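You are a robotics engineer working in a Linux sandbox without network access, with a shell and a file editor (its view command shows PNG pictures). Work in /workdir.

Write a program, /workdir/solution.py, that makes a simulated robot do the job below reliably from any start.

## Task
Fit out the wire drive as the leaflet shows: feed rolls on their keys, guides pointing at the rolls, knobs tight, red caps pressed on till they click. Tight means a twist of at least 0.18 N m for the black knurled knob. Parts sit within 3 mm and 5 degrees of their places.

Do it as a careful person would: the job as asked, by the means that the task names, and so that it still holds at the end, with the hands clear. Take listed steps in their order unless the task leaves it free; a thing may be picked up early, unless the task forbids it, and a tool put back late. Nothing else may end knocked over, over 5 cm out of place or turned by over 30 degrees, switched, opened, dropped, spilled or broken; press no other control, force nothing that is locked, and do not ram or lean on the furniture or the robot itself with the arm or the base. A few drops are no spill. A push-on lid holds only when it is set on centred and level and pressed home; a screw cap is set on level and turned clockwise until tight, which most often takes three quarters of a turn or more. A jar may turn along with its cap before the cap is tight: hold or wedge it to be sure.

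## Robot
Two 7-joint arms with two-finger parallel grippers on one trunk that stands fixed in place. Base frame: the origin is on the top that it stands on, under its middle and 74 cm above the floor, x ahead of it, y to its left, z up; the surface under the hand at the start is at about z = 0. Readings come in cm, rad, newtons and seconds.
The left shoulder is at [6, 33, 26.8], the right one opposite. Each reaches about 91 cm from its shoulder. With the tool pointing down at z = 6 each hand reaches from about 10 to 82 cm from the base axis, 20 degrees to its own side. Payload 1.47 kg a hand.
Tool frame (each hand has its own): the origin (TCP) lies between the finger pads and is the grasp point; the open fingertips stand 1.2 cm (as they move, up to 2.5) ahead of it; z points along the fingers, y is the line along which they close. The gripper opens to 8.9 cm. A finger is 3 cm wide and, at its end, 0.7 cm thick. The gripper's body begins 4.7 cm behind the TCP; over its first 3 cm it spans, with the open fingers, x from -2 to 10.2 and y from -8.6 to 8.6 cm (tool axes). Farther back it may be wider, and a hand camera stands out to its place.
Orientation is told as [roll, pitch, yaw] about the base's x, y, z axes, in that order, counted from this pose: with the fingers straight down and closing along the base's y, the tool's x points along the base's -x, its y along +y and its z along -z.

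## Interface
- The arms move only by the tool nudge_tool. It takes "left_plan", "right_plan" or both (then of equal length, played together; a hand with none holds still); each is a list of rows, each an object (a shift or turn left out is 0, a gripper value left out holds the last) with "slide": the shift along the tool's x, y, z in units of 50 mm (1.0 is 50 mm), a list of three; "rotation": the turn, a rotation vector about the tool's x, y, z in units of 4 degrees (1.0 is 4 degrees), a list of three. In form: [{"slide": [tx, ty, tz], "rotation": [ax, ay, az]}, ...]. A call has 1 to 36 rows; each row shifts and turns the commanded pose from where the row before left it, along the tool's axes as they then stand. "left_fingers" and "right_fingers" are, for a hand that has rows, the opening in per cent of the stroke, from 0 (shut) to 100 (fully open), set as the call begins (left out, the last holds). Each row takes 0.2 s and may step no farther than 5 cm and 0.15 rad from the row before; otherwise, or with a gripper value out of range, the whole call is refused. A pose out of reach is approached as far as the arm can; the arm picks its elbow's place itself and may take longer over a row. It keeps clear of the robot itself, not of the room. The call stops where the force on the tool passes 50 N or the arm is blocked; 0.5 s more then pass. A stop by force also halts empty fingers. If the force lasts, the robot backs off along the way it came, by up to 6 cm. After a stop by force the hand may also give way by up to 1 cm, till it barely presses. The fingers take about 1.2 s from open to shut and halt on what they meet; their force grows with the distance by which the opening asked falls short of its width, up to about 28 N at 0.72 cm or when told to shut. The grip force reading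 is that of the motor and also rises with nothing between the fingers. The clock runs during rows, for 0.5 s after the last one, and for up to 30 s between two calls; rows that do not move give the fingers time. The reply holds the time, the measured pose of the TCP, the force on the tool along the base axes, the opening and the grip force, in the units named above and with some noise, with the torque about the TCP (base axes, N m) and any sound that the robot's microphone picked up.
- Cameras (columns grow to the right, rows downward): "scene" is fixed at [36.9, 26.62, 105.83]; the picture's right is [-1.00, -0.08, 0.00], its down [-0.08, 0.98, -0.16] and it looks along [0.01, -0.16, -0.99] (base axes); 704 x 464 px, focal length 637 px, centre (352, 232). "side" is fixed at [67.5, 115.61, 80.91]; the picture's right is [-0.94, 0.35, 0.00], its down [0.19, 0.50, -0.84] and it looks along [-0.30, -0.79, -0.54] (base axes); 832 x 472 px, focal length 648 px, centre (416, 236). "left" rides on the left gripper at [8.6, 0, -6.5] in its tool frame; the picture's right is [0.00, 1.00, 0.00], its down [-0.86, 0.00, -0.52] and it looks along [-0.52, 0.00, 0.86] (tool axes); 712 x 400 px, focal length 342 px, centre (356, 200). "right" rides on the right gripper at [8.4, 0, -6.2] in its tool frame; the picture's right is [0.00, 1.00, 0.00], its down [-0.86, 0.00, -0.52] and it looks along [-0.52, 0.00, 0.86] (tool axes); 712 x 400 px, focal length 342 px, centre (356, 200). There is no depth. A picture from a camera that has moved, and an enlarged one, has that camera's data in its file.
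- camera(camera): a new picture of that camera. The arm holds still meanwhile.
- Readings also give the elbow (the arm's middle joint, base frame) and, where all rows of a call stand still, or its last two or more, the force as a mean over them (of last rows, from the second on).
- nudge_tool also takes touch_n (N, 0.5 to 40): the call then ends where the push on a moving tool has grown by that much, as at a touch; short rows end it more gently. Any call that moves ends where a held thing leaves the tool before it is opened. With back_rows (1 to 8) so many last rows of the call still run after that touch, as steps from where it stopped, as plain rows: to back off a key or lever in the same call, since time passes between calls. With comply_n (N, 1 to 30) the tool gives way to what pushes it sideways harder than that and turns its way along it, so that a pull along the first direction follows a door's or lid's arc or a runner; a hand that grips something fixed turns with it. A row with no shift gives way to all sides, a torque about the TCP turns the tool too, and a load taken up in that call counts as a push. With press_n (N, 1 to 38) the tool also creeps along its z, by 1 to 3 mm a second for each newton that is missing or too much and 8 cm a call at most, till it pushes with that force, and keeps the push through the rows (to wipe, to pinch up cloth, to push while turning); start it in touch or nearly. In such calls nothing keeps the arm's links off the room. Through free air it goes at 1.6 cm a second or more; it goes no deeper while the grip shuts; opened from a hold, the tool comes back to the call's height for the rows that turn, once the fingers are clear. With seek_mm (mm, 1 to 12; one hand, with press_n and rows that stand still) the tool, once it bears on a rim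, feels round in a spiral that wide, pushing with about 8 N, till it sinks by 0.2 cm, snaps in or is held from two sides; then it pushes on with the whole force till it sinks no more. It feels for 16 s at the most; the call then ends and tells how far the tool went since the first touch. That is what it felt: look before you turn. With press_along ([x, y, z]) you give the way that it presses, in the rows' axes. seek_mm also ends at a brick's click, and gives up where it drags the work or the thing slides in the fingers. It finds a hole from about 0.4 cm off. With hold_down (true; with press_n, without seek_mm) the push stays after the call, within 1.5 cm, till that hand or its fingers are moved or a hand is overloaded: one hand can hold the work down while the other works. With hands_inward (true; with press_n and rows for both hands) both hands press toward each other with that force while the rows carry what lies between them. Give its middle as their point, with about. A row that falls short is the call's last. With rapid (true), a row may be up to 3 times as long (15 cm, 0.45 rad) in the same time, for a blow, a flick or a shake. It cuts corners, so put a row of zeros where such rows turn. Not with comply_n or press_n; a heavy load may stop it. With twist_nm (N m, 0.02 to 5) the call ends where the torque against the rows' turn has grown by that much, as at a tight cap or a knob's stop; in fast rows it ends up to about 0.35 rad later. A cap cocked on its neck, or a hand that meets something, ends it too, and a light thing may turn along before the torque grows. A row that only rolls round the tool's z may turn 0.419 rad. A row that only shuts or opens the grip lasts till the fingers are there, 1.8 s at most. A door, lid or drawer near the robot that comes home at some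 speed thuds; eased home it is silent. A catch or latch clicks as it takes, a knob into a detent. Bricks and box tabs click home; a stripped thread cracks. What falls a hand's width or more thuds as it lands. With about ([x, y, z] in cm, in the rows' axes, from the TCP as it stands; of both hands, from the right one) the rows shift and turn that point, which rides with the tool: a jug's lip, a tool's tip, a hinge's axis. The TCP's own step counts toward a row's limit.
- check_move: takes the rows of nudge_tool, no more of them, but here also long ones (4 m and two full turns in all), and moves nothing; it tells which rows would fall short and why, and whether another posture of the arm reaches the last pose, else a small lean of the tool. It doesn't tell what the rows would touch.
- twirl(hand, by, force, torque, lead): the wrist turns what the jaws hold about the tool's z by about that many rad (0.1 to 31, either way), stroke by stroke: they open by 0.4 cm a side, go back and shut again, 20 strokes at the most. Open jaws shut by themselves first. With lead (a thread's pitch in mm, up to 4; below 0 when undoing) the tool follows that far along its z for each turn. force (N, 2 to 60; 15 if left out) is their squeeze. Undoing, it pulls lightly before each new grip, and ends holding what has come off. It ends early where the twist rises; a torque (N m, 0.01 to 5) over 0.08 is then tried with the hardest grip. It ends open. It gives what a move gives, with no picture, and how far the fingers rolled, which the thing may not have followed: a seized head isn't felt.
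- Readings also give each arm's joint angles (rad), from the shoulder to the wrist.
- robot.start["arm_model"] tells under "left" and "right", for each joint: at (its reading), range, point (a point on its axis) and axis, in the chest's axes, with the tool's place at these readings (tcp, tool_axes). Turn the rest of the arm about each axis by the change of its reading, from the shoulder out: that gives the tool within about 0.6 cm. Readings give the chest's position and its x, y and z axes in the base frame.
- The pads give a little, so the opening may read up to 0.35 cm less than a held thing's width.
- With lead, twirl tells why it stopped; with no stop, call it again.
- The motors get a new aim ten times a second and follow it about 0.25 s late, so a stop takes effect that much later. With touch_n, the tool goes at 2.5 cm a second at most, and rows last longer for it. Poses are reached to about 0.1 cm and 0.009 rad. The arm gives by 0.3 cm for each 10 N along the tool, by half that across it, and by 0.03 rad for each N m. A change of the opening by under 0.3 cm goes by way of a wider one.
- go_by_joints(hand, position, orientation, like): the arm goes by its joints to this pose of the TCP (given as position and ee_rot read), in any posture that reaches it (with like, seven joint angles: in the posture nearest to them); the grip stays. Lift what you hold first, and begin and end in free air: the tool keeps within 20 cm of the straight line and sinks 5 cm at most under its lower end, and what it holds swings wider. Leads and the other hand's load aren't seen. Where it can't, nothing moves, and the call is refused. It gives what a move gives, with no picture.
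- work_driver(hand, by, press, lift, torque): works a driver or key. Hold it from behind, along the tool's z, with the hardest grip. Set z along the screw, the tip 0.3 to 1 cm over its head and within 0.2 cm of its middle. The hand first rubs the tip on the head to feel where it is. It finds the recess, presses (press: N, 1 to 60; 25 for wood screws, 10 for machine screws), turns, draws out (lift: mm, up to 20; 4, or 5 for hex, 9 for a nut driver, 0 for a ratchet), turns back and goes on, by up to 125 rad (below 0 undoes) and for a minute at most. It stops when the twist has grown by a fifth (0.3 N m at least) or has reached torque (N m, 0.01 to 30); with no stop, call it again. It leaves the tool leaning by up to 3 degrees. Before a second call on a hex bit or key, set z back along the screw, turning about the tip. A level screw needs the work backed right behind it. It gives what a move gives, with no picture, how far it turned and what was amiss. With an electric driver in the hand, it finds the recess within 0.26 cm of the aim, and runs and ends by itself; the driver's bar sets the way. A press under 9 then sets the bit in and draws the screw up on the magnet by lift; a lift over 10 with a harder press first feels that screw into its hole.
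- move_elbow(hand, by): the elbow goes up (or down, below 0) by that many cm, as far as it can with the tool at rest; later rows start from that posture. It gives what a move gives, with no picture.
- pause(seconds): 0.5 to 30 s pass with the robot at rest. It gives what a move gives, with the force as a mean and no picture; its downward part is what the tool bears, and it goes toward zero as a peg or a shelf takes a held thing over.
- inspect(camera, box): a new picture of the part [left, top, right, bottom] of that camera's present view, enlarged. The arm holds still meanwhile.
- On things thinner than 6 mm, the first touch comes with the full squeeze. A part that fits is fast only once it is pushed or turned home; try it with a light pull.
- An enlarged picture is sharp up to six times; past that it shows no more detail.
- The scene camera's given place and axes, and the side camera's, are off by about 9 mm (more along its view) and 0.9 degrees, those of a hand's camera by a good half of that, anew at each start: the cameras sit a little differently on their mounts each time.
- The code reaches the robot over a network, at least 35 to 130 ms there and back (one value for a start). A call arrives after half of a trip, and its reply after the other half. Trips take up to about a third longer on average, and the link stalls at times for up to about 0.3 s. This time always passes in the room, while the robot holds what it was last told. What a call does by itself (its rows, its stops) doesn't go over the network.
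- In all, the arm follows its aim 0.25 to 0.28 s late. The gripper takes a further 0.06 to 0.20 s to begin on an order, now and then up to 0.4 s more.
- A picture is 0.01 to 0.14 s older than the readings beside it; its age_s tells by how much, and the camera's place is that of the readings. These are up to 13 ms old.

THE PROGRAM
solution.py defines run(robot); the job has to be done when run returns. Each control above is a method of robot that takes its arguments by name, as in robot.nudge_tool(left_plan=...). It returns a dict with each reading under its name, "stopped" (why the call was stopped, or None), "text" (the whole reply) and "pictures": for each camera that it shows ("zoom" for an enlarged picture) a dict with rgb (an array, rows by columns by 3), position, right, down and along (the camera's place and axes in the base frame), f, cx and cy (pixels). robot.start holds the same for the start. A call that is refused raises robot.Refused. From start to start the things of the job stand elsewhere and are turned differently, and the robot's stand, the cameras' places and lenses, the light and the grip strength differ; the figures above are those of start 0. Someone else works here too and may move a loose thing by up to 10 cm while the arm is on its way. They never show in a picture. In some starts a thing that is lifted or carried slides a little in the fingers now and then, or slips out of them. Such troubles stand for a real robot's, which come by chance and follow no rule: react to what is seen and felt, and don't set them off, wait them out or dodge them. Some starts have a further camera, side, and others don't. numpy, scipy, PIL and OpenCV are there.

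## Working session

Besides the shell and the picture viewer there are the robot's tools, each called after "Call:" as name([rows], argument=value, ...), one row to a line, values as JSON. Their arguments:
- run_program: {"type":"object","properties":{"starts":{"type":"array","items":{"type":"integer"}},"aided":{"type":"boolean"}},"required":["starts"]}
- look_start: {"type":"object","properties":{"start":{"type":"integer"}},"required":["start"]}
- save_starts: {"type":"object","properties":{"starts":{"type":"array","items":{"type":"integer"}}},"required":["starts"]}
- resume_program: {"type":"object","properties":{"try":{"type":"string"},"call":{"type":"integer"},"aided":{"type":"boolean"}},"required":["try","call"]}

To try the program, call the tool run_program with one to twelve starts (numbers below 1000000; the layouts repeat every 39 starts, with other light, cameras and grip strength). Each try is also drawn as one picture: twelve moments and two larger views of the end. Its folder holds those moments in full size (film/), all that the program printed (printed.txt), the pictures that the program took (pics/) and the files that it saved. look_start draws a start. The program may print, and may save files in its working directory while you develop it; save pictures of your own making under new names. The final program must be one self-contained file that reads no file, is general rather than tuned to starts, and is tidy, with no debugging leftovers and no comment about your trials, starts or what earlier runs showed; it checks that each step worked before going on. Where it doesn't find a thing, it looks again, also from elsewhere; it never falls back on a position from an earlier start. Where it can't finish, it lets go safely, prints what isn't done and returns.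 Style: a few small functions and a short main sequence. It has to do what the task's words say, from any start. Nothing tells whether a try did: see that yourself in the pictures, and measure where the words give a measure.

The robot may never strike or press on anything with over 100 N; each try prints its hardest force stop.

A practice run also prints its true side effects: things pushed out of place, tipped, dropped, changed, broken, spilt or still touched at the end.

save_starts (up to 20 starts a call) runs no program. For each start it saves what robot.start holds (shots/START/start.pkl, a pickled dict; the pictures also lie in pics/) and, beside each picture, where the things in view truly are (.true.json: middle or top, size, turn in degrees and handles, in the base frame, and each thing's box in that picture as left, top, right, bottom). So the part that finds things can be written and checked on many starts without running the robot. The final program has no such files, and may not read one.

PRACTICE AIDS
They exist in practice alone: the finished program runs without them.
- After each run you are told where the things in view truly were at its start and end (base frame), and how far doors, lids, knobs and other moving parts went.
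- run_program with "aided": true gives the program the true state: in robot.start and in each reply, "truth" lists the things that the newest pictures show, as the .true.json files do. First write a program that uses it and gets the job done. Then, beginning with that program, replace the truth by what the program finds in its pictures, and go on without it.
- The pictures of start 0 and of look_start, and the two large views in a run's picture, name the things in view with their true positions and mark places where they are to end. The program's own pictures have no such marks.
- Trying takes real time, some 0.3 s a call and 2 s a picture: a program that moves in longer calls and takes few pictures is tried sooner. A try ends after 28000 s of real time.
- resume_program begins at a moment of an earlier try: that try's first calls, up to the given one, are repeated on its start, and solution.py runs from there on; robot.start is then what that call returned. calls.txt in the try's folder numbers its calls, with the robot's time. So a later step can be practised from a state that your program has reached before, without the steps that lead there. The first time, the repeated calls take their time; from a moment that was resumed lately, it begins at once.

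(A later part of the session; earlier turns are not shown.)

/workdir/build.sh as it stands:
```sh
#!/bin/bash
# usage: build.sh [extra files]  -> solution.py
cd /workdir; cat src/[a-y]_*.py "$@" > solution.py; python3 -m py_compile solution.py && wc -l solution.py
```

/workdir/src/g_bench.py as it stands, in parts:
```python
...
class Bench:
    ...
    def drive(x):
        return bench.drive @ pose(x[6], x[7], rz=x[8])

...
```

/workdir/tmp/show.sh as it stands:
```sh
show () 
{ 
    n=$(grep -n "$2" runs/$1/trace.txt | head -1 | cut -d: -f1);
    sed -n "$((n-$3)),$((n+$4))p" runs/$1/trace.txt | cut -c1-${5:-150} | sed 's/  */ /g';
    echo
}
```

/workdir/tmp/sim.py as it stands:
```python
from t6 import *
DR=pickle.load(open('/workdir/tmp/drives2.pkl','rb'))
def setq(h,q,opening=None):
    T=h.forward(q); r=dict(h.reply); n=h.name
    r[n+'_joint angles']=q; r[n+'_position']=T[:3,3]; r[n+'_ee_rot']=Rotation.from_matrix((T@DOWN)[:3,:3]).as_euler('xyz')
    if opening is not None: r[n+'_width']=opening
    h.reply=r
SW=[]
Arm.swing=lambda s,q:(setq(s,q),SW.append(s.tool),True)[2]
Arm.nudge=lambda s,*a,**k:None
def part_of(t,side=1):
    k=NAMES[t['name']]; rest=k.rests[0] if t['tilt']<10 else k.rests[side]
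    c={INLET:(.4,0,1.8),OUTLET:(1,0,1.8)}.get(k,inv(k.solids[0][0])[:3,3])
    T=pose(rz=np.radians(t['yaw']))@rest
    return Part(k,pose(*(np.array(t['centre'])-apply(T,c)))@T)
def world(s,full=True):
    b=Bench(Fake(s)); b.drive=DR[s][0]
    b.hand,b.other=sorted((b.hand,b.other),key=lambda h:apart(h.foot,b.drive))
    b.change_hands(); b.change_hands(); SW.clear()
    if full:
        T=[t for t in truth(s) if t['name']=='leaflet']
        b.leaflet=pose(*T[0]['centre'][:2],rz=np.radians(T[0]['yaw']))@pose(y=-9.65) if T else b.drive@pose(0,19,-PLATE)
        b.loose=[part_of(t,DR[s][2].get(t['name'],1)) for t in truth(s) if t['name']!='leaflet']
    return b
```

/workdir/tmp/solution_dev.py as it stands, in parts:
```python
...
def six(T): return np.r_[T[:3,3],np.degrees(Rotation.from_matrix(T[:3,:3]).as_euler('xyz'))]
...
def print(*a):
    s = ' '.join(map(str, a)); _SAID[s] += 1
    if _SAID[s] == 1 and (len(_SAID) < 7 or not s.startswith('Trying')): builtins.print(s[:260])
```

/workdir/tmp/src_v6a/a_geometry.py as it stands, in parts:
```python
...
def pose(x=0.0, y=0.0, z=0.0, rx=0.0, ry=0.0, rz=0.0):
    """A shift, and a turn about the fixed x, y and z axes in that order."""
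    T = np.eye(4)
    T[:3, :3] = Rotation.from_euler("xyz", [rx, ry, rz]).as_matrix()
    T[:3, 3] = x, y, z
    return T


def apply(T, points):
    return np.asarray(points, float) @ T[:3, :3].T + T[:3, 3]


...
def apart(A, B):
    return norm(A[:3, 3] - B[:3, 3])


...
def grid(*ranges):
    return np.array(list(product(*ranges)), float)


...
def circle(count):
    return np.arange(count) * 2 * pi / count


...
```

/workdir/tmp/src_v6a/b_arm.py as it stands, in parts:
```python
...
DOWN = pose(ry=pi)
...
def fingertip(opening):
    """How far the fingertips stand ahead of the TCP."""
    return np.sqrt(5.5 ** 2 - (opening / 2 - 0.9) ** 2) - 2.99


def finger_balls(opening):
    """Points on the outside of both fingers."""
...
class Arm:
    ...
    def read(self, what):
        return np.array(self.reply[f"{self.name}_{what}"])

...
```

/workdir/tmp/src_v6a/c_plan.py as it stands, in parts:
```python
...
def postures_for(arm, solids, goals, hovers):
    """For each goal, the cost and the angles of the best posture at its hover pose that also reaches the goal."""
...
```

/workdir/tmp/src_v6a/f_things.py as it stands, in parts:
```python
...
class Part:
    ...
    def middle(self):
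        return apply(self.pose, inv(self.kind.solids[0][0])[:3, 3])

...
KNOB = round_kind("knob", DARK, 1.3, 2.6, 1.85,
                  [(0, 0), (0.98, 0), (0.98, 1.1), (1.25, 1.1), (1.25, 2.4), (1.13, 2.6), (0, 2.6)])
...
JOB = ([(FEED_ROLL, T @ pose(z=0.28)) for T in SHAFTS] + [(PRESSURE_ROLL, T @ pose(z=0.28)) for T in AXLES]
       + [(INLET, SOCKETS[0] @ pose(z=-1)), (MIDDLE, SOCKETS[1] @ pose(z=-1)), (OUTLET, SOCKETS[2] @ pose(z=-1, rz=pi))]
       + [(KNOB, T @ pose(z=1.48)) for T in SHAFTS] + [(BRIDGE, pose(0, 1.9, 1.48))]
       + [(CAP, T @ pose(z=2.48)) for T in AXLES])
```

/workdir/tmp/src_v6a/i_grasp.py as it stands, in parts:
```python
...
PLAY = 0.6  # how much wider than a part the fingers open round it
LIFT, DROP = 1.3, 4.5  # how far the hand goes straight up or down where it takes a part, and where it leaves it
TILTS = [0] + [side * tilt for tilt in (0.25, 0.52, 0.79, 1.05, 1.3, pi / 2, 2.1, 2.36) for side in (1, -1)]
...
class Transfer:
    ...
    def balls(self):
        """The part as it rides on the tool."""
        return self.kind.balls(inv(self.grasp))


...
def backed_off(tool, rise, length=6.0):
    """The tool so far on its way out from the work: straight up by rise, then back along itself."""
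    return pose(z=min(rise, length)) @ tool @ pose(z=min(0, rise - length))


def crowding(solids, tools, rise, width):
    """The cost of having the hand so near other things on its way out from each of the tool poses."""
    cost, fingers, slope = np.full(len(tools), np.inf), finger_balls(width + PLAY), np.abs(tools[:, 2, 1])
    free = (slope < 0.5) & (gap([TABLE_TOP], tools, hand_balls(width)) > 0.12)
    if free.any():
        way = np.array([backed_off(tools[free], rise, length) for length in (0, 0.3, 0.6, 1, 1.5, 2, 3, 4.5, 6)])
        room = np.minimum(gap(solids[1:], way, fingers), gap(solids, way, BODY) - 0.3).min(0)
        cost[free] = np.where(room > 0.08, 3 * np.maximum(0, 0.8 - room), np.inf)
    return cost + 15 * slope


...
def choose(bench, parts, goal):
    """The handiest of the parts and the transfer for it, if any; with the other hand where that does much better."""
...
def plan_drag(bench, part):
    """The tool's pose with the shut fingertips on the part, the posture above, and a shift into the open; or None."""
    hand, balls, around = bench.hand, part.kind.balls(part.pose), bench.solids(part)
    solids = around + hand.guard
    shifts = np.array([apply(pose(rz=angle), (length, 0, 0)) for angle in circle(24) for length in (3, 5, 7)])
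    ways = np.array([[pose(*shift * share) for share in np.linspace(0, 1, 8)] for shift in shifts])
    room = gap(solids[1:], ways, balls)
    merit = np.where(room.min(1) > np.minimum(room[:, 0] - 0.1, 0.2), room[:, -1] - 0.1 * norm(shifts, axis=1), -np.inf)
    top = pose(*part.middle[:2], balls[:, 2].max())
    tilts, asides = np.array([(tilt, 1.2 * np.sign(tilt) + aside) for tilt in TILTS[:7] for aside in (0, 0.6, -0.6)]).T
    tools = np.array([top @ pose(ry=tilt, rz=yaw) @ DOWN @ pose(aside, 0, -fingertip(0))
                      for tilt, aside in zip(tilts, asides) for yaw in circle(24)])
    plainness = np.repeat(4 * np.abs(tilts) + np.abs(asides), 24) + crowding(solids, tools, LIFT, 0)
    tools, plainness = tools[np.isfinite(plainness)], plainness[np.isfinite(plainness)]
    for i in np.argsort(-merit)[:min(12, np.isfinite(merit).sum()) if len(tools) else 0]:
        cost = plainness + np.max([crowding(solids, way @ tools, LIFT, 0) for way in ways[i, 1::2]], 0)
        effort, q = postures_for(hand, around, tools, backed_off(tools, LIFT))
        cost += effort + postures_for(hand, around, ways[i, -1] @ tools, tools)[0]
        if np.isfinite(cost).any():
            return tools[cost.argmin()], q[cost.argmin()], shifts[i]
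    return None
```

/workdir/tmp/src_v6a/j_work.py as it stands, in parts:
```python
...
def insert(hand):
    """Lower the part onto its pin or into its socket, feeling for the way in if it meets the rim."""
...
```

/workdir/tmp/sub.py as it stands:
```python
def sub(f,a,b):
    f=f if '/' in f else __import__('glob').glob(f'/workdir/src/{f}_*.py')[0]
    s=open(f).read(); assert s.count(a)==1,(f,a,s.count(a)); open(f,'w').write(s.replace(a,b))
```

```bash
cd /workdir; export OMP_NUM_THREADS=1; python3 - <<'E'
import sys; sys.path.insert(0,'tmp')
from sub import sub
sub('i','''    """The cost of having the hand so near other things on its way out from each of the tool poses."""
    cost, fingers, slope = np.full(len(tools), np.inf), finger_balls(width + PLAY), np.abs(tools[:, 2, 1])
''','''    """The cost of having the hand so near other things on its way out from each of the tool poses.

    Fingers that close on a part should stand level with each other.
    """
    cost, fingers, slope = np.full(len(tools), np.inf), finger_balls(width + PLAY), np.abs(tools[:, 2, 1]) * (width > 0)
''')
s=open('src/i_grasp.py').read()
i=s.index('    top = pose(*part.middle[:2], balls[:, 2].max())')
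s=s[:i]+'''    top = pose(*part.middle[:2], balls[:, 2].max())
    tilts, asides, yaws = grid(TILTS[:7], (0, 0.6, -0.6), circle(24)).T
    for roll in (0, 0.6, -0.6, 0.9, -0.9):
        tools = np.array([top @ pose(ry=tilt, rz=yaw) @ DOWN @ pose(rx=roll)
                          @ pose(1.2 * np.sign(tilt) + aside, -0.6 * np.sign(roll), -fingertip(0))
                          for tilt, aside, yaw in zip(tilts, asides, yaws)])
        plainness = 4 * np.abs(tilts) + np.abs(asides) + crowding(solids, tools, LIFT, 0)
        tools, plainness = tools[np.isfinite(plainness)], plainness[np.isfinite(plainness)]
        if len(tools):
            effort, q = postures_for(hand, around, tools, backed_off(tools, LIFT))
            for i in np.argsort(-merit)[:min(12, np.isfinite(merit).sum()) * np.isfinite(effort).any()]:
                cost = (plainness + effort + postures_for(hand, around, ways[i, -1] @ tools, tools)[0]
                        + np.max([crowding(solids, way @ tools, LIFT, 0) for way in ways[i, 1::2]], 0))
                if np.isfinite(cost).any():
                    return tools[cost.argmin()], q[cost.argmin()], shifts[i]
    return None
'''
open('src/i_grasp.py','w').write(s)
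E
cd tmp; cat > t35.py <<'E'
from sim import *
b=world(25); goal=b.drive@JOB[8][1]
for kind,seat in JOB[:8]:
    p=max([p for p in b.loose if p.kind is kind],key=lambda p:apart(p.pose,b.hand.foot)); b.loose.remove(p); b.fitted.append(Part(kind,b.drive@seat))
p=[p for p in b.loose if p.kind is KNOB][0]
t=time.time(); print(choose(b,[p],goal)[1],time.time()-t)
w=plan_drag(b,p); print(time.time()-t)
if w:
    tool,q,shift=w; print(six(tool),q,shift); F=apply(tool,finger_balls(0)[:,:3]); print(F[np.argsort(F[:,2])[:4]],p.middle)
E
python3 t35.py
```

```text
None 4.723728179931641
5.7131946086883545
[  16.58   -32.824    5.106 -145.623  -45.264   90.   ] [-0.46  -0.021 -0.095  2.673  0.204  1.428 -2.512] [ 2.121 -2.121  0.   ]
[[ 15.783 -32.171   2.347]
 [ 15.205 -32.452   2.625]
 [ 15.205 -32.452   2.625]
 [ 15.783 -31.819   2.702]] [ 15.7 -32.    1.3]
```

```bash
cd /workdir; export OMP_NUM_THREADS=1; ./build.sh tmp/dev.py; cd tmp; time python3 t11.py 25 13 22 0 2>&1 | tail
```

```text
1758 solution.py
25 98s 2 7wW 3 3 3 4 5W 4w [drag]10t45>3W 8w>4 4 7t30
13 175s F5 F7t30 F2 F1 F4t14 6t14 7t30 6W 11t60>3W 5 3 6w
22 88s 6t30 6wW^33 3 2 4 5t14 4W 4w 9t30>3W 5 3 5t14
0 18s 3 2 1 1 2 3 5t14 2 3w F6 F2 F4w
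real	3m15.003s
user	6m15.921s
sys	0m0.397s
```

Call:
run_program(starts=[64,39,4,7,21,22,13,27,28,29,32,34], aided=true)

```text
start 64: the program ran to its end; ended at 1046 s after 448 calls; force stops 0; side effects: none; picture: runs/027_start64/film.png
truly, at the start (base frame, cm): silver feed roll middle [17.9, -18.0, 0.6], turned -18.0 degrees; black pressure roll middle [38.9, -13.0, 0.6], turned -116.0 degrees; silver feed roll middle [30.9, 6.3, 0.6], turned 66.0 degrees; black pressure roll middle [26.2, -6.6, 0.6], turned -61.0 degrees; yellow bridge middle [10.2, -16.5, 0.5], turned 95.0 degrees; green inlet guide middle [36.0, -32.2, 1.8], turned -107.0 degrees; white double guide middle [39.0, -48.2, 1.8], turned 7.0 degrees; brass outlet guide middle [34.5, -44.0, 2.0], turned 0.0 degrees; black knurled knob middle [15.7, -32.0, 1.3], turned 143.0 degrees; red axle cap middle [40.7, -23.4, 0.8], turned -51.0 degrees; black knurled knob middle [16.8, -49.6, 1.3], turned 42.0 degrees; red axle cap middle [28.3, -33.9, 0.8], turned -71.0 degrees; leaflet middle [55.9, -33.5, 13.3], turned -84.0 degrees
truly, at the end (base frame, cm): silver feed roll middle [24.6, -23.4, 8.7], turned -116.0 degrees; black pressure roll middle [28.4, -16.6, 8.7], turned 167.0 degrees; silver feed roll middle [24.6, -16.6, 8.7], turned 179.0 degrees; black pressure roll middle [28.4, -23.4, 8.7], turned -136.0 degrees; yellow bridge middle [10.2, -16.5, 0.5], turned 95.0 degrees; green inlet guide middle [26.5, -12.6, 8.6], turned -90.0 degrees; white double guide middle [26.5, -20.0, 8.6], turned 90.0 degrees; brass outlet guide middle [26.5, -26.8, 8.6], turned 90.0 degrees; black knurled knob middle [15.4, -31.3, 1.3], turned 141.0 degrees; red axle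 cap middle [40.7, -23.4, 0.8], turned -51.0 degrees; black knurled knob middle [24.6, -16.6, 10.6], turned -24.0 degrees; red axle cap middle [28.3, -33.9, 0.8], turned -71.0 degrees
Trying again: the right hand did not arrive (stopped in row 4 (right hand): the force on the tool changed by as much as was asked; the commanded pose now lies on the row's line, as far along as the tool got).
Stopped: the knob could not be fitted. Not fitted: knob, bridge, cap, cap.
cpu 342 pictures 133 calls 445

start 39: the program ran to its end; ended at 1062 s after 465 calls; force stops 0; side effects: none; picture: runs/027_start39/film.png
truly, at the start (base frame, cm): silver feed roll middle [33.3, 35.2, 0.6], turned 143.0 degrees; black pressure roll middle [46.7, 25.5, 0.6], turned -168.0 degrees; silver feed roll middle [42.2, 35.3, 0.6], turned 86.0 degrees; black pressure roll middle [58.0, 29.3, 0.6], turned -54.0 degrees; yellow bridge middle [26.6, 26.4, 0.5], turned -156.0 degrees; green inlet guide middle [30.9, -0.9, 1.8], turned 163.0 degrees; white double guide middle [33.8, -8.0, 1.8], turned -144.0 degrees; brass outlet guide middle [10.3, 2.4, 1.8], turned 40.0 degrees; black knurled knob middle [13.3, 15.2, 1.3], turned -151.0 degrees; red axle cap middle [13.2, -0.7, 0.8], turned -137.0 degrees; black knurled knob middle [21.3, 9.6, 1.3], turned -8.0 degrees; red axle cap middle [16.7, -17.8, 0.8], turned -129.0 degrees; leaflet middle [60.4, 3.7, 13.3], turned -135.0 degrees
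truly, at the end (base frame, cm): silver feed roll middle [33.9, 20.4, 8.7], turned 135.0 degrees; black pressure roll middle [31.8, 12.9, 8.7], turned 73.0 degrees; silver feed roll middle [29.1, 15.6, 8.7], turned -165.0 degrees; black pressure roll middle [36.6, 17.7, 8.7], turned -149.0 degrees; yellow bridge middle [34.2, 15.3, 9.8], turned -135.0 degrees; green inlet guide middle [38.1, 21.9, 8.6], turned -135.0 degrees; white double guide middle [32.9, 16.6, 8.6], turned -135.0 degrees; brass outlet guide middle [28.1, 11.8, 8.6], turned 45.0 degrees; black knurled knob middle [29.1, 15.6, 10.6], turned -23.0 degrees; red axle cap middle [36.6, 17.7, 11.2], turned -77.0 degrees; black knurled knob middle [33.9, 20.4, 10.6], turned 148.0 degrees; red axle cap middle [31.8, 12.9, 11.1], turned 21.0 degrees
Trying again: the right arm did not arrive (stopped (right hand): the held thing left the tool; the commanded pose is now the measured one).
Trying again: the right hand did not arrive (stopped in row 2 (right hand): the held thing left the tool; the commanded pose is now the measured one).
The drive is fitted out.
cpu 118 pictures 102 calls 460

start 4: the program ran to its end; ended at 1117 s after 460 calls; force stops 0; side effects: none; picture: runs/027_start4/film.png
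truly, at the start (base frame, cm): silver feed roll middle [36.3, 41.2, 0.6], turned -180.0 degrees; black pressure roll middle [43.5, 36.9, 0.6], turned 6.0 degrees; silver feed roll middle [31.9, 53.3, 0.6], turned -158.0 degrees; black pressure roll middle [50.7, 39.2, 0.6], turned -160.0 degrees; yellow bridge middle [19.1, 37.6, 0.5], turned -88.0 degrees; green inlet guide middle [30.1, 8.1, 1.8], turned -110.0 degrees; white double guide middle [34.9, -0.5, 1.8], turned -150.0 degrees; brass outlet guide middle [27.8, -6.1, 1.8], turned 167.0 degrees; black knurled knob middle [10.4, 20.5, 1.3], turned 18.0 degrees; red axle cap middle [19.0, 13.5, 0.8], turned 163.0 degrees; black knurled knob middle [13.8, -6.1, 1.3], turned 6.0 degrees; red axle cap middle [9.5, 13.8, 0.8], turned 122.0 degrees; leaflet middle [62.1, 10.3, 13.3], turned -140.0 degrees
truly, at the end (base frame, cm): silver feed roll middle [29.1, 22.6, 8.7], turned -166.0 degrees; black pressure roll middle [31.8, 20.0, 8.7], turned 47.0 degrees; silver feed roll middle [33.9, 27.5, 8.7], turned 135.0 degrees; black pressure roll middle [36.6, 24.7, 8.7], turned -159.0 degrees; yellow bridge middle [34.2, 22.4, 9.8], turned -135.0 degrees; green inlet guide middle [38.1, 28.9, 8.6], turned -135.0 degrees; white double guide middle [32.9, 23.7, 8.6], turned -135.0 degrees; brass outlet guide middle [28.1, 18.9, 8.6], turned 45.0 degrees; black knurled knob middle [29.1, 22.6, 10.6], turned -97.0 degrees; red axle cap middle [36.6, 24.8, 11.1], turned 178.0 degrees; black knurled knob middle [33.9, 27.4, 10.6], turned 46.0 degrees; red axle cap middle [31.8, 20.0, 11.1], turned 107.0 degrees
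The drive is fitted out.
cpu 203 pictures 109 calls 460

start 7: the program ran to its end; ended at 1083 s after 433 calls; force stops 0; side effects: none; picture: runs/027_start7/film.png
truly, at the start (base frame, cm): silver feed roll middle [35.2, -4.7, 0.6], turned -74.0 degrees; black pressure roll middle [49.8, -9.1, 0.6], turned 95.0 degrees; silver feed roll middle [38.1, 11.5, 0.6], turned -13.0 degrees; black pressure roll middle [18.5, 14.6, 0.6], turned 89.0 degrees; yellow bridge middle [17.6, 0.3, 0.5], turned 153.0 degrees; green inlet guide middle [44.2, -29.1, 1.8], turned -26.0 degrees; white double guide middle [42.6, -39.7, 1.8], turned -35.0 degrees; brass outlet guide middle [39.5, -44.0, 2.0], turned 0.0 degrees; black knurled knob middle [19.4, -27.9, 1.3], turned -23.0 degrees; red axle cap middle [43.2, -35.1, 0.8], turned 107.0 degrees; black knurled knob middle [13.0, -43.3, 1.3], turned -88.0 degrees; red axle cap middle [28.9, -36.0, 0.8], turned -59.0 degrees; leaflet middle [64.5, -19.0, 13.3], turned -94.0 degrees
truly, at the end (base frame, cm): silver feed roll middle [29.6, -16.6, 8.7], turned 176.0 degrees; black pressure roll middle [33.4, -16.6, 8.7], turned 155.0 degrees; silver feed roll middle [29.6, -23.4, 8.7], turned -119.0 degrees; black pressure roll middle [33.4, -23.4, 8.7], turned 89.0 degrees; yellow bridge middle [33.4, -20.0, 9.8], turned 90.0 degrees; green inlet guide middle [31.5, -12.6, 8.6], turned -90.0 degrees; white double guide middle [31.5, -20.0, 8.6], turned -90.0 degrees; brass outlet guide middle [31.5, -26.8, 8.6], turned 90.0 degrees; black knurled knob middle [29.6, -16.6, 10.6], turned -99.0 degrees; red axle cap middle [33.4, -16.6, 11.1], turned 75.0 degrees; black knurled knob middle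 [29.6, -23.4, 10.6], turned -153.0 degrees; red axle cap middle [33.4, -23.4, 11.1], turned -30.0 degrees
The drive is fitted out.
cpu 155 pictures 100 calls 432

start 21: the program ran to its end; ended at 1187 s after 478 calls; force stops 0; side effects: none; picture: runs/027_start21/film.png
truly, at the start (base frame, cm): silver feed roll middle [32.6, -2.0, 0.6], turned 161.0 degrees; black pressure roll middle [44.1, -19.4, 0.6], turned -126.0 degrees; silver feed roll middle [16.7, -1.9, 0.6], turned 35.0 degrees; black pressure roll middle [29.0, -9.9, 0.6], turned -17.0 degrees; yellow bridge middle [42.0, -4.4, 0.5], turned -53.0 degrees; green inlet guide middle [42.2, -40.1, 1.8], turned 162.0 degrees; white double guide middle [42.7, -52.6, 1.8], turned 58.0 degrees; brass outlet guide middle [35.7, -49.1, 1.8], turned -15.0 degrees; black knurled knob middle [24.0, -27.9, 1.3], turned -10.0 degrees; red axle cap middle [21.3, -32.4, 0.8], turned -23.0 degrees; black knurled knob middle [15.3, -49.8, 1.3], turned 78.0 degrees; red axle cap middle [26.4, -44.7, 0.8], turned -20.0 degrees; leaflet middle [63.7, -33.0, 13.3], turned -94.0 degrees
truly, at the end (base frame, cm): silver feed roll middle [29.6, -28.4, 8.7], turned -117.0 degrees; black pressure roll middle [33.4, -28.4, 8.7], turned -23.0 degrees; silver feed roll middle [29.6, -21.6, 8.7], turned 179.0 degrees; black pressure roll middle [33.4, -21.6, 8.7], turned 74.0 degrees; yellow bridge middle [33.4, -25.0, 9.8], turned -90.0 degrees; green inlet guide middle [31.5, -17.6, 8.6], turned -89.0 degrees; white double guide middle [31.5, -25.0, 8.6], turned 90.0 degrees; brass outlet guide middle [31.5, -31.8, 8.6], turned 90.0 degrees; black knurled knob middle [29.6, -28.4, 10.6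], turned -162.0 degrees; red axle cap middle [33.4, -28.4, 11.1], turned -129.0 degrees; black knurled knob middle [29.6, -21.6, 10.6], turned -66.0 degrees; red axle cap middle [33.4, -21.6, 11.1], turned 24.0 degrees
The drive is fitted out.
cpu 252 pictures 116 calls 474

start 22: the program ran to its end; ended at 1429 s after 498 calls; force stops 0; side effects: none; picture: runs/027_start22/film.png
truly, at the start (base frame, cm): silver feed roll middle [15.9, -19.7, 0.6], turned 132.0 degrees; black pressure roll middle [38.5, -4.3, 0.6], turned -130.0 degrees; silver feed roll middle [8.8, 2.0, 0.6], turned 123.0 degrees; black pressure roll middle [26.5, -1.1, 0.6], turned -110.0 degrees; yellow bridge middle [29.1, 15.7, 0.5], turned -36.0 degrees; green inlet guide middle [35.9, -25.2, 1.8], turned 128.0 degrees; white double guide middle [29.8, -36.6, 1.8], turned 18.0 degrees; brass outlet guide middle [44.4, -36.5, 1.8], turned 97.0 degrees; black knurled knob middle [9.7, -19.7, 1.3], turned -94.0 degrees; red axle cap middle [36.1, -31.3, 0.8], turned -27.0 degrees; black knurled knob middle [23.8, -37.1, 1.3], turned -171.0 degrees; red axle cap middle [27.2, -42.5, 0.8], turned 26.0 degrees; leaflet middle [58.5, -27.9, 13.3], turned -92.0 degrees
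truly, at the end (base frame, cm): silver feed roll middle [24.6, -23.4, 8.7], turned -121.0 degrees; black pressure roll middle [28.4, -23.4, 8.7], turned -147.0 degrees; silver feed roll middle [24.6, -16.6, 8.7], turned -176.0 degrees; black pressure roll middle [28.4, -16.6, 8.7], turned -155.0 degrees; yellow bridge middle [28.4, -20.0, 9.8], turned -90.0 degrees; green inlet guide middle [26.5, -12.6, 8.6], turned -90.0 degrees; white double guide middle [26.5, -20.0, 8.6], turned 90.0 degrees; brass outlet guide middle [26.5, -26.8, 8.6], turned 90.0 degrees; black knurled knob middle [24.6, -23.4, 10.6], turned 51.0 degrees; red axle cap middle [28.4, -16.6, 11.1], turned 48.0 degrees; black knurled knob middle [24.6, -16.6, 10.6], turned 74.0 degrees; red axle cap middle [28.4, -23.4, 11.1], turned 73.0 degrees
Trying again: there is no clear way for the left arm.
Trying again: the right arm did not arrive (stopped (right hand): the held thing left the tool; the commanded pose is now the measured one).
The drive is fitted out.
cpu 353 pictures 101 calls 495

start 13: the program ran to its end; ended at 1580 s after 597 calls; force stops 0; side effects: none; picture: runs/027_start13/film.png
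truly, at the start (base frame, cm): silver feed roll middle [9.9, -21.5, 0.6], turned -163.0 degrees; black pressure roll middle [38.9, -20.6, 0.6], turned -80.0 degrees; silver feed roll middle [6.8, -8.0, 0.6], turned 7.0 degrees; black pressure roll middle [36.1, -2.9, 0.6], turned -91.0 degrees; yellow bridge middle [27.2, 2.3, 0.5], turned -36.0 degrees; green inlet guide middle [37.3, -32.5, 1.8], turned 141.0 degrees; white double guide middle [34.7, -57.8, 1.8], turned -7.0 degrees; brass outlet guide middle [46.6, -51.1, 1.8], turned 148.0 degrees; black knurled knob middle [29.8, -42.6, 1.3], turned -44.0 degrees; red axle cap middle [22.2, -40.7, 0.8], turned 142.0 degrees; black knurled knob middle [12.1, -41.2, 1.3], turned -100.0 degrees; red axle cap middle [25.9, -59.9, 0.8], turned -132.0 degrees; leaflet middle [56.5, -25.4, 13.3], turned -100.0 degrees
truly, at the end (base frame, cm): silver feed roll middle [24.6, -28.4, 8.7], turned -125.0 degrees; black pressure roll middle [28.4, -21.6, 8.7], turned -155.0 degrees; silver feed roll middle [24.6, -21.6, 8.7], turned 180.0 degrees; black pressure roll middle [28.4, -28.4, 8.7], turned -121.0 degrees; yellow bridge middle [28.4, -25.0, 9.8], turned 90.0 degrees; green inlet guide middle [26.5, -17.6, 8.6], turned -90.0 degrees; white double guide middle [26.5, -25.0, 8.6], turned 90.0 degrees; brass outlet guide middle [26.5, -31.8, 8.6], turned 90.0 degrees; black knurled knob middle [24.6, -21.6, 10.6], turned 173.0 degrees; red axle cap middle [28.4, -28.4, 11.1], turned -173.0 degrees; black knurled knob middle [24.6, -28.4, 10.6], turned -157.0 degrees; red axle cap middle [28.4, -21.6, 11.1], turned -12.0 degrees
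Trying again: no white guide has been found.
The drive is fitted out.
cpu 573 pictures 150 calls 593

start 27: the program ran to its end; ended at 1202 s after 474 calls; force stops 0; side effects: none; picture: runs/027_start27/film.png
truly, at the start (base frame, cm): silver feed roll middle [28.6, -25.6, 0.6], turned -76.0 degrees; black pressure roll middle [28.0, -0.3, 0.6], turned -135.0 degrees; silver feed roll middle [2.4, -11.9, 0.6], turned -100.0 degrees; black pressure roll middle [12.9, -2.7, 0.6], turned 174.0 degrees; yellow bridge middle [40.3, 1.6, 0.5], turned 130.0 degrees; green inlet guide middle [47.9, -7.0, 1.8], turned -2.0 degrees; white double guide middle [52.2, -17.2, 1.8], turned 58.0 degrees; brass outlet guide middle [58.6, -32.8, 1.8], turned 26.0 degrees; black knurled knob middle [32.8, -37.4, 1.3], turned -146.0 degrees; red axle cap middle [42.0, -29.1, 0.8], turned 76.0 degrees; black knurled knob middle [27.4, -43.2, 1.3], turned 15.0 degrees; red axle cap middle [49.8, -35.2, 0.8], turned -64.0 degrees; leaflet middle [57.0, 6.2, 13.3], turned -42.0 degrees
truly, at the end (base frame, cm): silver feed roll middle [29.1, -15.6, 8.7], turned -135.0 degrees; black pressure roll middle [31.8, -12.9, 8.7], turned 150.0 degrees; silver feed roll middle [34.0, -20.4, 8.7], turned -74.0 degrees; black pressure roll middle [36.6, -17.7, 8.7], turned 119.0 degrees; yellow bridge middle [34.2, -15.3, 9.8], turned 135.0 degrees; green inlet guide middle [27.6, -11.4, 8.6], turned -45.0 degrees; white double guide middle [32.9, -16.6, 8.6], turned 135.0 degrees; brass outlet guide middle [37.6, -21.4, 8.6], turned 135.0 degrees; black knurled knob middle [29.1, -15.6, 10.6], turned 180.0 degrees; red axle cap middle [36.6, -17.7, 11.1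], turned -180.0 degrees; black knurled knob middle [33.9, -20.4, 10.6], turned 31.0 degrees; red axle cap middle [31.8, -12.9, 11.1], turned 26.0 degrees
The drive is fitted out.
cpu 214 pictures 115 calls 473

start 28: the program ran to its end; ended at 1127 s after 458 calls; force stops 0; side effects: none; picture: runs/027_start28/film.png
truly, at the start (base frame, cm): silver feed roll middle [23.6, -13.7, 0.6], turned 179.0 degrees; black pressure roll middle [44.0, -19.1, 0.6], turned -85.0 degrees; silver feed roll middle [24.1, 6.5, 0.6], turned 90.0 degrees; black pressure roll middle [30.0, -0.4, 0.6], turned -108.0 degrees; yellow bridge middle [41.7, -7.0, 0.5], turned -36.0 degrees; green inlet guide middle [33.8, -39.3, 0.7], turned -136.0 degrees; white double guide middle [42.0, -58.5, 1.8], turned 127.0 degrees; brass outlet guide middle [43.7, -44.4, 1.8], turned -16.0 degrees; black knurled knob middle [23.5, -40.4, 1.3], turned 112.0 degrees; red axle cap middle [29.4, -43.8, 0.8], turned 127.0 degrees; black knurled knob middle [21.0, -46.6, 1.3], turned -90.0 degrees; red axle cap middle [30.3, -49.8, 0.8], turned 138.0 degrees
truly, at the end (base frame, cm): silver feed roll middle [29.6, -21.6, 8.7], turned 179.0 degrees; black pressure roll middle [33.4, -21.6, 8.7], turned 5.0 degrees; silver feed roll middle [29.6, -28.4, 8.7], turned -119.0 degrees; black pressure roll middle [33.4, -28.4, 8.7], turned -108.0 degrees; yellow bridge middle [33.4, -25.0, 9.8], turned -90.0 degrees; green inlet guide middle [31.5, -17.6, 8.6], turned -89.0 degrees; white double guide middle [31.5, -25.0, 8.6], turned -90.0 degrees; brass outlet guide middle [31.5, -31.8, 8.6], turned 90.0 degrees; black knurled knob middle [29.6, -28.4, 10.6],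 turned -122.0 degrees; red axle cap middle [33.4, -21.6, 11.1], turned -173.0 degrees; black knurled knob middle [29.6, -21.6, 10.6], turned 126.0 degrees; red axle cap middle [33.4, -28.4, 11.1], turned -163.0 degrees
The drive is fitted out.
cpu 398 pictures 107 calls 455

start 29: the program ran to its end; ended at 1605 s after 598 calls; force stops 0; side effects: none; picture: runs/027_start29/film.png
truly, at the start (base frame, cm): silver feed roll middle [28.1, -5.9, 0.6], turned 0.0 degrees; black pressure roll middle [34.7, -10.0, 0.6], turned -92.0 degrees; silver feed roll middle [8.8, -14.9, 0.6], turned -153.0 degrees; black pressure roll middle [19.9, -13.1, 0.6], turned -100.0 degrees; yellow bridge middle [35.7, 1.9, 0.5], turned 17.0 degrees; green inlet guide middle [43.9, -45.3, 0.7], turned 52.0 degrees; white double guide middle [31.2, -52.4, 1.8], turned 81.0 degrees; brass outlet guide middle [42.2, -60.9, 1.8], turned -42.0 degrees; black knurled knob middle [21.3, -27.7, 1.3], turned 108.0 degrees; red axle cap middle [20.7, -35.6, 0.8], turned -27.0 degrees; black knurled knob middle [20.9, -43.7, 1.3], turned 163.0 degrees; red axle cap middle [43.3, -53.2, 0.8], turned 24.0 degrees; leaflet middle [57.8, -33.7, 13.3], turned -89.0 degrees
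truly, at the end (base frame, cm): silver feed roll middle [29.6, -21.6, 8.7], turned -179.0 degrees; black pressure roll middle [33.4, -21.6, 8.7], turned -136.0 degrees; silver feed roll middle [29.6, -28.4, 8.7], turned -120.0 degrees; black pressure roll middle [33.4, -28.4, 8.7], turned -104.0 degrees; yellow bridge middle [35.8, 2.2, 0.5], turned 16.0 degrees; green inlet guide middle [35.7, -0.8, 1.1], turned 6.0 degrees; white double guide middle [31.2, -52.4, 1.8], turned 81.0 degrees; brass outlet guide middle [42.2, -60.9, 1.8], turned -42.0 degrees; black knurled knob middle [21.3, -27.7, 1.3], turned 108.0 degrees; red axle cap middle [20.7, -35.6, 0.8], turned -27.0 degrees; black knurled knob middle [20.9, -43.7, 1.3], turned 163.0 degrees; red axle cap middle [43.3, -53.2, 0.8], turned 24.0 degrees
Trying again: the right arm did not arrive (stopped (right hand): the held thing left the tool; the commanded pose is now the measured one).
Trying again: the green guide is not where it was seen.
Stopped: the green guide could not be fitted. Not fitted: green guide, white guide, brass guide, knob, knob, bridge, cap, cap.
cpu 1550 pictures 200 calls 598

start 32: the program ran to its end; ended at 1251 s after 504 calls; force stops 0; side effects: none; picture: runs/027_start32/film.png
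truly, at the start (base frame, cm): silver feed roll middle [21.2, 37.5, 0.6], turned 130.0 degrees; black pressure roll middle [52.1, 32.6, 0.6], turned -120.0 degrees; silver feed roll middle [44.0, 48.6, 0.6], turned -51.0 degrees; black pressure roll middle [46.7, 39.9, 0.6], turned -157.0 degrees; yellow bridge middle [54.6, 48.1, 0.5], turned -39.0 degrees; green inlet guide middle [28.2, -2.8, 1.8], turned -132.0 degrees; white double guide middle [14.8, -0.1, 1.8], turned -47.0 degrees; brass outlet guide middle [21.6, 1.1, 2.0], turned -45.0 degrees; black knurled knob middle [30.7, 33.0, 1.3], turned -96.0 degrees; red axle cap middle [21.5, 15.6, 0.8], turned -71.0 degrees; black knurled knob middle [3.5, 18.4, 1.3], turned 78.0 degrees; red axle cap middle [17.1, 17.7, 0.8], turned 23.0 degrees; leaflet middle [57.9, 5.0, 13.3], turned -142.0 degrees
truly, at the end (base frame, cm): silver feed roll middle [29.1, 22.7, 8.7], turned -165.0 degrees; black pressure roll middle [36.6, 24.8, 8.7], turned -135.0 degrees; silver feed roll middle [34.0, 27.4, 8.7], turned 135.0 degrees; black pressure roll middle [31.8, 20.0, 8.7], turned 178.0 degrees; yellow bridge middle [34.2, 22.4, 9.8], turned -135.0 degrees; green inlet guide middle [38.1, 28.9, 8.6], turned -135.0 degrees; white double guide middle [32.9, 23.7, 8.6], turned 45.0 degrees; brass outlet guide middle [28.0, 18.9, 8.6], turned 45.0 degrees; black knurled knob middle [33.9, 27.4, 10.6], turned -148.0 degrees; red axle cap middle [31.8, 20.0, 11.1], turned 3.0 degrees; black knurled knob middle [29.1, 22.6, 10.6], turned -153.0 degrees; red axle cap middle [36.6, 24.8, 11.1], turned -111.0 degrees
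Trying again: the bridge is not where it was seen.
The drive is fitted out.
cpu 266 pictures 119 calls 501

start 34: the program ran to its end; ended at 1209 s after 458 calls; force stops 0; side effects: none; picture: runs/027_start34/film.png
truly, at the start (base frame, cm): silver feed roll middle [11.8, -9.9, 0.6], turned 152.0 degrees; black pressure roll middle [36.1, -3.7, 0.6], turned -5.0 degrees; silver feed roll middle [27.2, 11.4, 0.6], turned 108.0 degrees; black pressure roll middle [41.0, 2.2, 0.6], turned 117.0 degrees; yellow bridge middle [41.4, -9.1, 0.5], turned -96.0 degrees; green inlet guide middle [40.7, -32.8, 1.8], turned -138.0 degrees; white double guide middle [38.5, -40.0, 2.0], turned 0.0 degrees; brass outlet guide middle [39.5, -44.0, 2.0], turned 0.0 degrees; black knurled knob middle [19.1, -15.0, 1.3], turned -67.0 degrees; red axle cap middle [26.7, -41.1, 0.8], turned -75.0 degrees; black knurled knob middle [18.6, -30.7, 1.3], turned -106.0 degrees; red axle cap middle [22.9, -43.1, 0.8], turned 16.0 degrees; leaflet middle [56.1, -24.5, 13.3], turned -87.0 degrees
truly, at the end (base frame, cm): silver feed roll middle [29.6, -23.4, 8.7], turned -119.0 degrees; black pressure roll middle [33.4, -16.6, 8.7], turned 40.0 degrees; silver feed roll middle [29.6, -16.6, 8.7], turned 179.0 degrees; black pressure roll middle [33.4, -23.4, 8.7], turned 103.0 degrees; yellow bridge middle [33.4, -20.0, 9.8], turned -90.0 degrees; green inlet guide middle [31.5, -12.6, 8.6], turned -90.0 degrees; white double guide middle [31.5, -20.0, 8.6], turned -90.0 degrees; brass outlet guide middle [31.5, -26.8, 8.6], turned 90.0 degrees; black knurled knob middle [29.6, -16.6, 10.6], turned -68.0 degrees; red axle cap middle [33.4, -16.6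, 11.2], turned -15.0 degrees; black knurled knob middle [29.6, -23.4, 10.6], turned -108.0 degrees; red axle cap middle [33.4, -23.4, 11.1], turned 89.0 degrees
Trying again: the feed roll did not go in.
The drive is fitted out.
cpu 198 pictures 94 calls 458
```

```bash
cd /workdir; . tmp/show.sh; grep -n "=====\|FAILED" runs/027_start64/trace.txt | cut -c1-150 | tail -16; awk '/===== 8/{f=1} f' runs/027_start64/trace.txt | cut -c1-230 | head -60
```

```text
219:    # ===== 3 pressure roll
248:    # ===== 4 green guide
279:    # ===== 5 white guide
313:    # ===== 6 brass guide
352:    # ===== 7 knob
395:    # ===== 8 knob
467:    # FAILED the right hand did not arrive (stopped in row 4 (right hand): the force on the tool changed by as much as was asked; the commanded po
482:    # FAILED the right hand did not arrive (stopped in row 4 (right hand): the force on the tool changed by as much as was asked; the commanded po
497:    # FAILED the right hand did not arrive (stopped in row 4 (right hand): the force on the tool changed by as much as was asked; the commanded po
512:    # FAILED the right hand did not arrive (stopped in row 4 (right hand): the force on the tool changed by as much as was asked; the commanded po
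527:    # FAILED the right hand did not arrive (stopped in row 4 (right hand): the force on the tool changed by as much as was asked; the commanded po
542:    # FAILED the right hand did not arrive (stopped in row 4 (right hand): the force on the tool changed by as much as was asked; the commanded po
557:    # FAILED the right hand did not arrive (stopped in row 4 (right hand): the force on the tool changed by as much as was asked; the commanded po
571:    # FAILED the right hand did not arrive (stopped in row 4 (right hand): the force on the tool changed by as much as was asked; the commanded po
585:    # FAILED the right hand did not arrive (stopped in row 4 (right hand): the force on the tool changed by as much as was asked; the commanded po
599:    # FAILED the right hand did not arrive (stopped in row 4 (right hand): the force on the tool changed by as much as was asked; the commanded po
    # ===== 8 knob
287 nudge {'right_fingers': 0.0} 701.1 [24.64, -16.62, 19.04] [-0.007, -0.007, -3.066] [0.4, 0.1, 0.1] 0.0  
288 go_by  704.8 [24.09, -27.96, 17.34] [-0.462, -0.143, -2.143] [0.7, -0.4, -0.3] 0.0  dq 0.01 
289 go_by  707.3 [19.21, -35.53, 19.01] [-0.602, 0.789, -1.574] [0.7, -0.2, 0.8] 0.0  dq 0.04 
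290 go_by  708.5 [19.21, -35.55, 9.11] [-0.607, 0.79, -1.576] [-0.1, 0.5, 0.2] 0.0  dq 0.06 
291 nudge  709.3 [19.2, -35.55, 9.12] [-0.604, 0.787, -1.574] [-0.7, 0.7, -0.1] 0.0  
292 camer  pic 78
293 inspe  pic 79
    # measured 0.800 [ 15.68  -31.955   0.      0.      0.      0.   ] was [ 15.679 -31.899   0.      0.      0.      0.   ] ['true', [15.7, -32.0, 1.3], 143.0, 0]
294 go_by  711.8 [19.2, -35.56, 9.12] [-0.604, 0.787, -1.574] [-0.6, -0.6, -0.3] 0.0  dq 0.06 
295 nudge  712.7 [19.2, -35.56, 9.12] [-0.604, 0.787, -1.574] [1.2, 0.7, -0.2] 0.0  
296 camer  pic 80
297 inspe  pic 81
    # measured 0.800 [ 15.678 -31.966   0.      0.      0.      0.   ] was [ 15.68  -31.955   0.      0.      0.      0.   ] ['true', [15.7, -32.0, 1.3], 143.0, 0]
    # drag [  16.56   -32.78     5.106 -145.623  -45.264   90.   ] [ 2.121 -2.121  0.   ]
298 nudge {'touch_n': 6} 715.9 [16.54, -32.84, 6.49] [-0.604, 0.787, -1.574] [0.1, 0.0, 0.4] 0.0  
299 nudge {'touch_n': 2} 718.4 [16.56, -32.88, 5.26] [-0.604, 0.787, -1.574] [-0.7, 0.6, -0.3] 0.0 stopped in row 9 (right hand): the force on the tool changed by as much as was asked; the commanded pose now lies on the row's line
300 nudge {'press_n': 3, 'press_along': [-0.71, 0.4, 0.58]} 721.9 [18.74, -34.98, 4.8] [-0.604, 0.787, -1.574] [0.5, -0.2, -0.1] 0.0  
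301 nudge {'touch_n': 12} 723.3 [18.7, -34.98, 6.18] [-0.602, 0.787, -1.574] [0.6, -0.7, -0.1] 0.0  
302 nudge  724.7 [21.38, -37.66, 8.9] [-0.602, 0.787, -1.574] [0.3, -0.5, 1.0] 0.0  
303 go_by  732.4 [23.01, -34.88, 20.98] [0.003, 0.553, 0.358] [0.3, 0.2, -0.2] 0.0  dq 0.01 
304 nudge  733.2 [23.01, -34.88, 20.98] [0.004, 0.553, 0.36] [-0.2, 1.1, 0.4] 0.0  
305 camer  pic 82
306 inspe  pic 83
307 inspe  pic 84
    # found knob [ 15.262 -31.638   0.      0.      0.      0.   ] 0.756
308 nudge {'right_fingers': 0.0} 744.9 [23.01, -34.88, 20.98] [0.004, 0.553, 0.36] [0.0, 0.1, -0.1] 0.0  
309 go_by  749.3 [25.97, -35.92, 43.07] [0.033, 0.286, 0.256] [-0.4, 0.2, 0.3] 0.0  dq 0.02 
310 go_by  751.0 [14.73, -38.14, 60.11] [0.031, 0.045, 0.079] [-0.1, 0.0, 0.1] 0.0  dq 0.02 
311 go_by  754.4 [29.5, -38.02, 35.85] [0.15, -0.461, 2.148] [0.1, -0.9, -0.4] 0.0  dq 0.07 
312 go_by  757.8 [18.32, -35.93, 9.08] [-0.899, 0.251, -2.615] [-0.8, -0.2, -0.2] 0.0  dq 0.11 
313 nudge  758.6 [18.35, -35.95, 9.09] [-0.897, 0.251, -2.614] [-0.4, -0.4, 0.5] 0.0  
314 camer  pic 85
315 inspe  pic 86
    # measured 0.832 [ 15.275 -31.597   0.      0.      0.      0.   ] was [ 15.262 -31.638   0.      0.      0.      0.   ] ['true', [15.3, -31.6, 1.3], 140.0, 0]
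316 go_by  763.6 [18.12, -54.21, 35.39] [-0.449, 0.197, -2.676] [-0.2, -0.4, 0.1] 0.0  dq 0.13 
317 go_by  765.3 [1.04, -41.74, 60.07] [-0.045, 0.026, 3.077] [-0.4, -0.4, 0.2] 0.0  dq 0.10 
318 go_by  767.7 [19.69, -52.56, 35.99] [-0.439, 0.169, -2.632] [-0.3, 0.3, 0.4] 0.0  dq 0.13 
319 go_by  769.3 [18.27, -35.9, 9.11] [-0.901, 0.248, -2.618] [1.1, -0.2, -0.9] 0.0  dq 0.10 
320 nudge  770.2 [18.27, -35.89, 9.11] [-0.897, 0.248, -2.618] [-0.7, -0.7, -0.9] 0.0  
321 camer  pic 87
322 inspe  pic 88
    # measured 0.852 [ 15.277 -31.61    0.      0.      0.      0.   ] was [ 15.275 -31.597   0.      0.      0.      0.   ] ['true', [15.3, -31.6, 1.3], 140.0, 0]
    # drag [  17.128  -32.3      4.968 -128.434  -14.324   30.   ] [ 2.5  -4.33  0.  ]
323 nudge {'touch_n': 6} 774.1 [17.24, -32.34, 6.28] [-0.897, 0.248, -2.618] [0.7, -0.4, 0.1] 0.0  
324 nudge {'touch_n': 2} 777.2 [17.12, -32.3, 4.82] [-0.899, 0.248, -2.618] [0.0, 0.3, 0.6] 0.0 stopped in row 12 (right hand): the force on the tool changed by as much as was asked; the commanded pose now lies on the row's line, 
325 nudge {'press_n': 3, 'press_along': [-0.25, 0.76, 0.6]} 782.0 [19.62, -36.68, 4.1] [-0.898, 0.248, -2.618] [0.4, 0.5, 0.1] 0.0  
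326 nudge {'touch_n': 12} 783.4 [19.54, -36.58, 5.32] [-0.898, 0.248, -2.618] [0.3, -0.2, 0.7] 0.0  
327 nudge  784.9 [20.83, -40.15, 8.33] [-0.898, 0.248, -2.618] [0.0, 0.0, 0.1] 0.0  
328 go_by  789.1 [20.19, -41.03, 12.27] [0.54, -0.59, 1.759] [0.7, 0.5, -0.6] 0.0  dq 0.06 
329 go_by  792.2 [23.15, -37.83, 20.97] [-0.007, 0.548, 0.125] [0.0, -1.0, -1.2] 0.0  dq 0.01 
330 nudge  793.1 [23.16, -37.84, 20.97] [-0.005, 0.55, 0.128] [0.1, 0.0, 0.4] 0.0  
331 camer  pic 89
332 inspe  pic 90
333 inspe  pic 91
334 inspe  pic 92
    # found knob [ 15.32  -31.356   0.      0.      0.      0.   ] 0.829
335 nudge {'right_fingers': 0.0} 807.8 [23.16, -37.84, 20.97] [-0.005, 0.55, 0.128] [-0.1, 0.3, 0.2] 0.0  
336 go_by  816.2 [20.14, -33.55, 19.01] [-0.902, 0.52, -1.833] [0.2, -0.4, -0.4] 0.0  dq 0.08 
337 go_by  817.4 [20.11, -33.58, 9.0] [-0.908, 0.522, -1.836] [-0.4, 0.7, 0.0] 0.0  dq 0.08 
```

```bash
cd /workdir; awk '/===== 4/{f=1} f' runs/027_start29/trace.txt | grep "#" | cut -c1-210 | head -70
```

```text
    # ===== 4 green guide
    # plan right 11.317 [ 44.431 -44.835   2.686 180.      0.     52.582] [-33.722 -12.525  -7.1    90.      0.    106.954]
    #   turned [np.float32(590.1502), np.float32(536.9455)]
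    # measured 0.938 [ 42.269 -44.591   0.7    90.     -0.     51.915] was [ 42.333 -44.615   0.7    90.      0.     52.582] ['true', [43.9, -45.3, 0.7], 52.0, 90]
    # FAILED the right arm did not arrive (stopped (right hand): the held thing left the tool; the commanded pose is now the measured one)
    #   turned [np.float32(-5.536438), np.float32(22.027191)]
    #   turned [np.float32(293.63467), np.float32(239.05292)]
    #   turned [np.float32(314.28003), np.float32(250.10168)]
    #   turned [np.float32(156.00421), np.float32(113.75556)]
    #   turned [np.float32(414.6167), np.float32(356.1349)]
    #   turned [np.float32(539.4849), np.float32(484.4099)]
    #   turned [np.float32(584.67285), np.float32(529.0264)]
    #   turned [np.float32(389.72058), np.float32(345.71436)]
    #   turned [np.float32(48.59058), np.float32(26.955723)]
    #   turned [np.float32(-361.1525), np.float32(-343.456)]
    #   turned [np.float32(-310.82422), np.float32(-315.36328)]
    #   turned [np.float32(22.302704), np.float32(37.41266)]
    #   turned [np.float32(135.70032), np.float32(82.99112)]
    #   turned [np.float32(404.14624), np.float32(366.54996)]
    #   turned [np.float32(426.29358), np.float32(371.51733)]
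    #   turned [np.float32(229.94821), np.float32(182.62622)]
    #   turned [np.float32(-458.5), np.float32(-491.5)]
    #   turned [np.float32(391.43597), np.float32(343.97998)]
    #   turned [np.float32(485.238), np.float32(459.72623)]
    #   turned [np.float32(607.5416), np.float32(523.6189)]
    #   turned [np.float32(403.38287), np.float32(343.2179)]
    # found green guide [ 35.191  -2.609   0.7   -90.      0.      5.73 ] 0.696
    #   turned [np.float32(610.4918), np.float32(538.52875)]
    #   turned [np.float32(131.2485), np.float32(125.13709)]
    #   turned [np.float32(541.9254), np.float32(552.20404)]
    #   turned [np.float32(617.585), np.float32(542.15955)]
    #   turned [np.float32(316.81506), np.float32(280.60608)]
    # measured 0.511 [ 34.879  -2.749   0.7   -90.      0.      5.857] was [ 35.191  -2.609   0.7   -90.      0.      5.73 ] ['true', [35.4, -0.8, 1.1], 6.0, 69]
    # FAILED the green guide is not where it was seen
    #   turned [np.float32(360.6423), np.float32(312.7025)]
    #   turned [np.float32(415.53223), np.float32(335.14172)]
    #   turned [np.float32(434.4016), np.float32(358.6703)]
    #   turned [np.float32(402.1189), np.float32(350.6223)]
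    #   turned [np.float32(395.27063), np.float32(341.90863)]
    #   turned [np.float32(488.89288), np.float32(443.38763)]
    #   turned [np.float32(564.7576), np.float32(497.51013)]
    #   turned [np.float32(388.88782), np.float32(338.24277)]
    #   turned [np.float32(452.02246), np.float32(389.95685)]
    #   turned [np.float32(537.5264), np.float32(464.97058)]
    #   turned [np.float32(632.15344), np.float32(547.2246)]
    #   turned [np.float32(449.49234), np.float32(380.7554)]
    # found green guide [35.085 -0.99   0.     0.     0.     4.439] 0.661
    # plan right 2.132 [ 35.085  -0.99    5.156 180.      0.      4.439] [-7.8  0.  -1.  -0.   0.  -0. ]
    #   turned [np.float32(325.3127), np.float32(294.73187)]
    #   turned [np.float32(319.14435), np.float32(288.64267)]
    #   turned [np.float32(550.45557), np.float32(485.44202)]
    #   turned [np.float32(553.374), np.float32(502.14954)]
    #   turned [np.float32(319.04715), np.float32(290.3803)]
    # measured 0.410 [35.398 -0.708  0.     0.     0.     4.34 ] was [35.085 -0.99   0.     0.     0.     4.439] ['true', [35.4, -0.8, 1.1], 6.0, 69]
    # FAILED the green guide is not where it was seen
    #   turned [np.float32(354.83868), np.float32(306.58072)]
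    #   turned [np.float32(404.4503), np.float32(320.2302)]
    #   turned [np.float32(438.77008), np.float32(362.79004)]
    #   turned [np.float32(391.24103), np.float32(335.23175)]
    #   turned [np.float32(419.61053), np.float32(368.9505)]
    #   turned [np.float32(543.6979), np.float32(470.9709)]
    #   turned [np.float32(558.0294), np.float32(489.36273)]
    #   turned [np.float32(444.6267), np.float32(385.2303)]
    # found green guide [ 35.219  -2.631   0.7   -90.      0.      7.812] 0.707
    #   turned [np.float32(616.79913), np.float32(541.141)]
    #   turned [np.float32(135.12193), np.float32(123.312836)]
    #   turned [np.float32(516.3684), np.float32(513.4058)]
    #   turned [np.float32(619.4443), np.float32(542.5763)]
    #   turned [np.float32(313.0832), np.float32(277.4452)]
    # measured 0.565 [ 34.896  -2.744   0.7   -90.      0.      6.439] was [ 35.219  -2.631   0.7   -90.      0.      7.812] ['true', [35.4, -0.8, 1.1], 6.0, 69]
```

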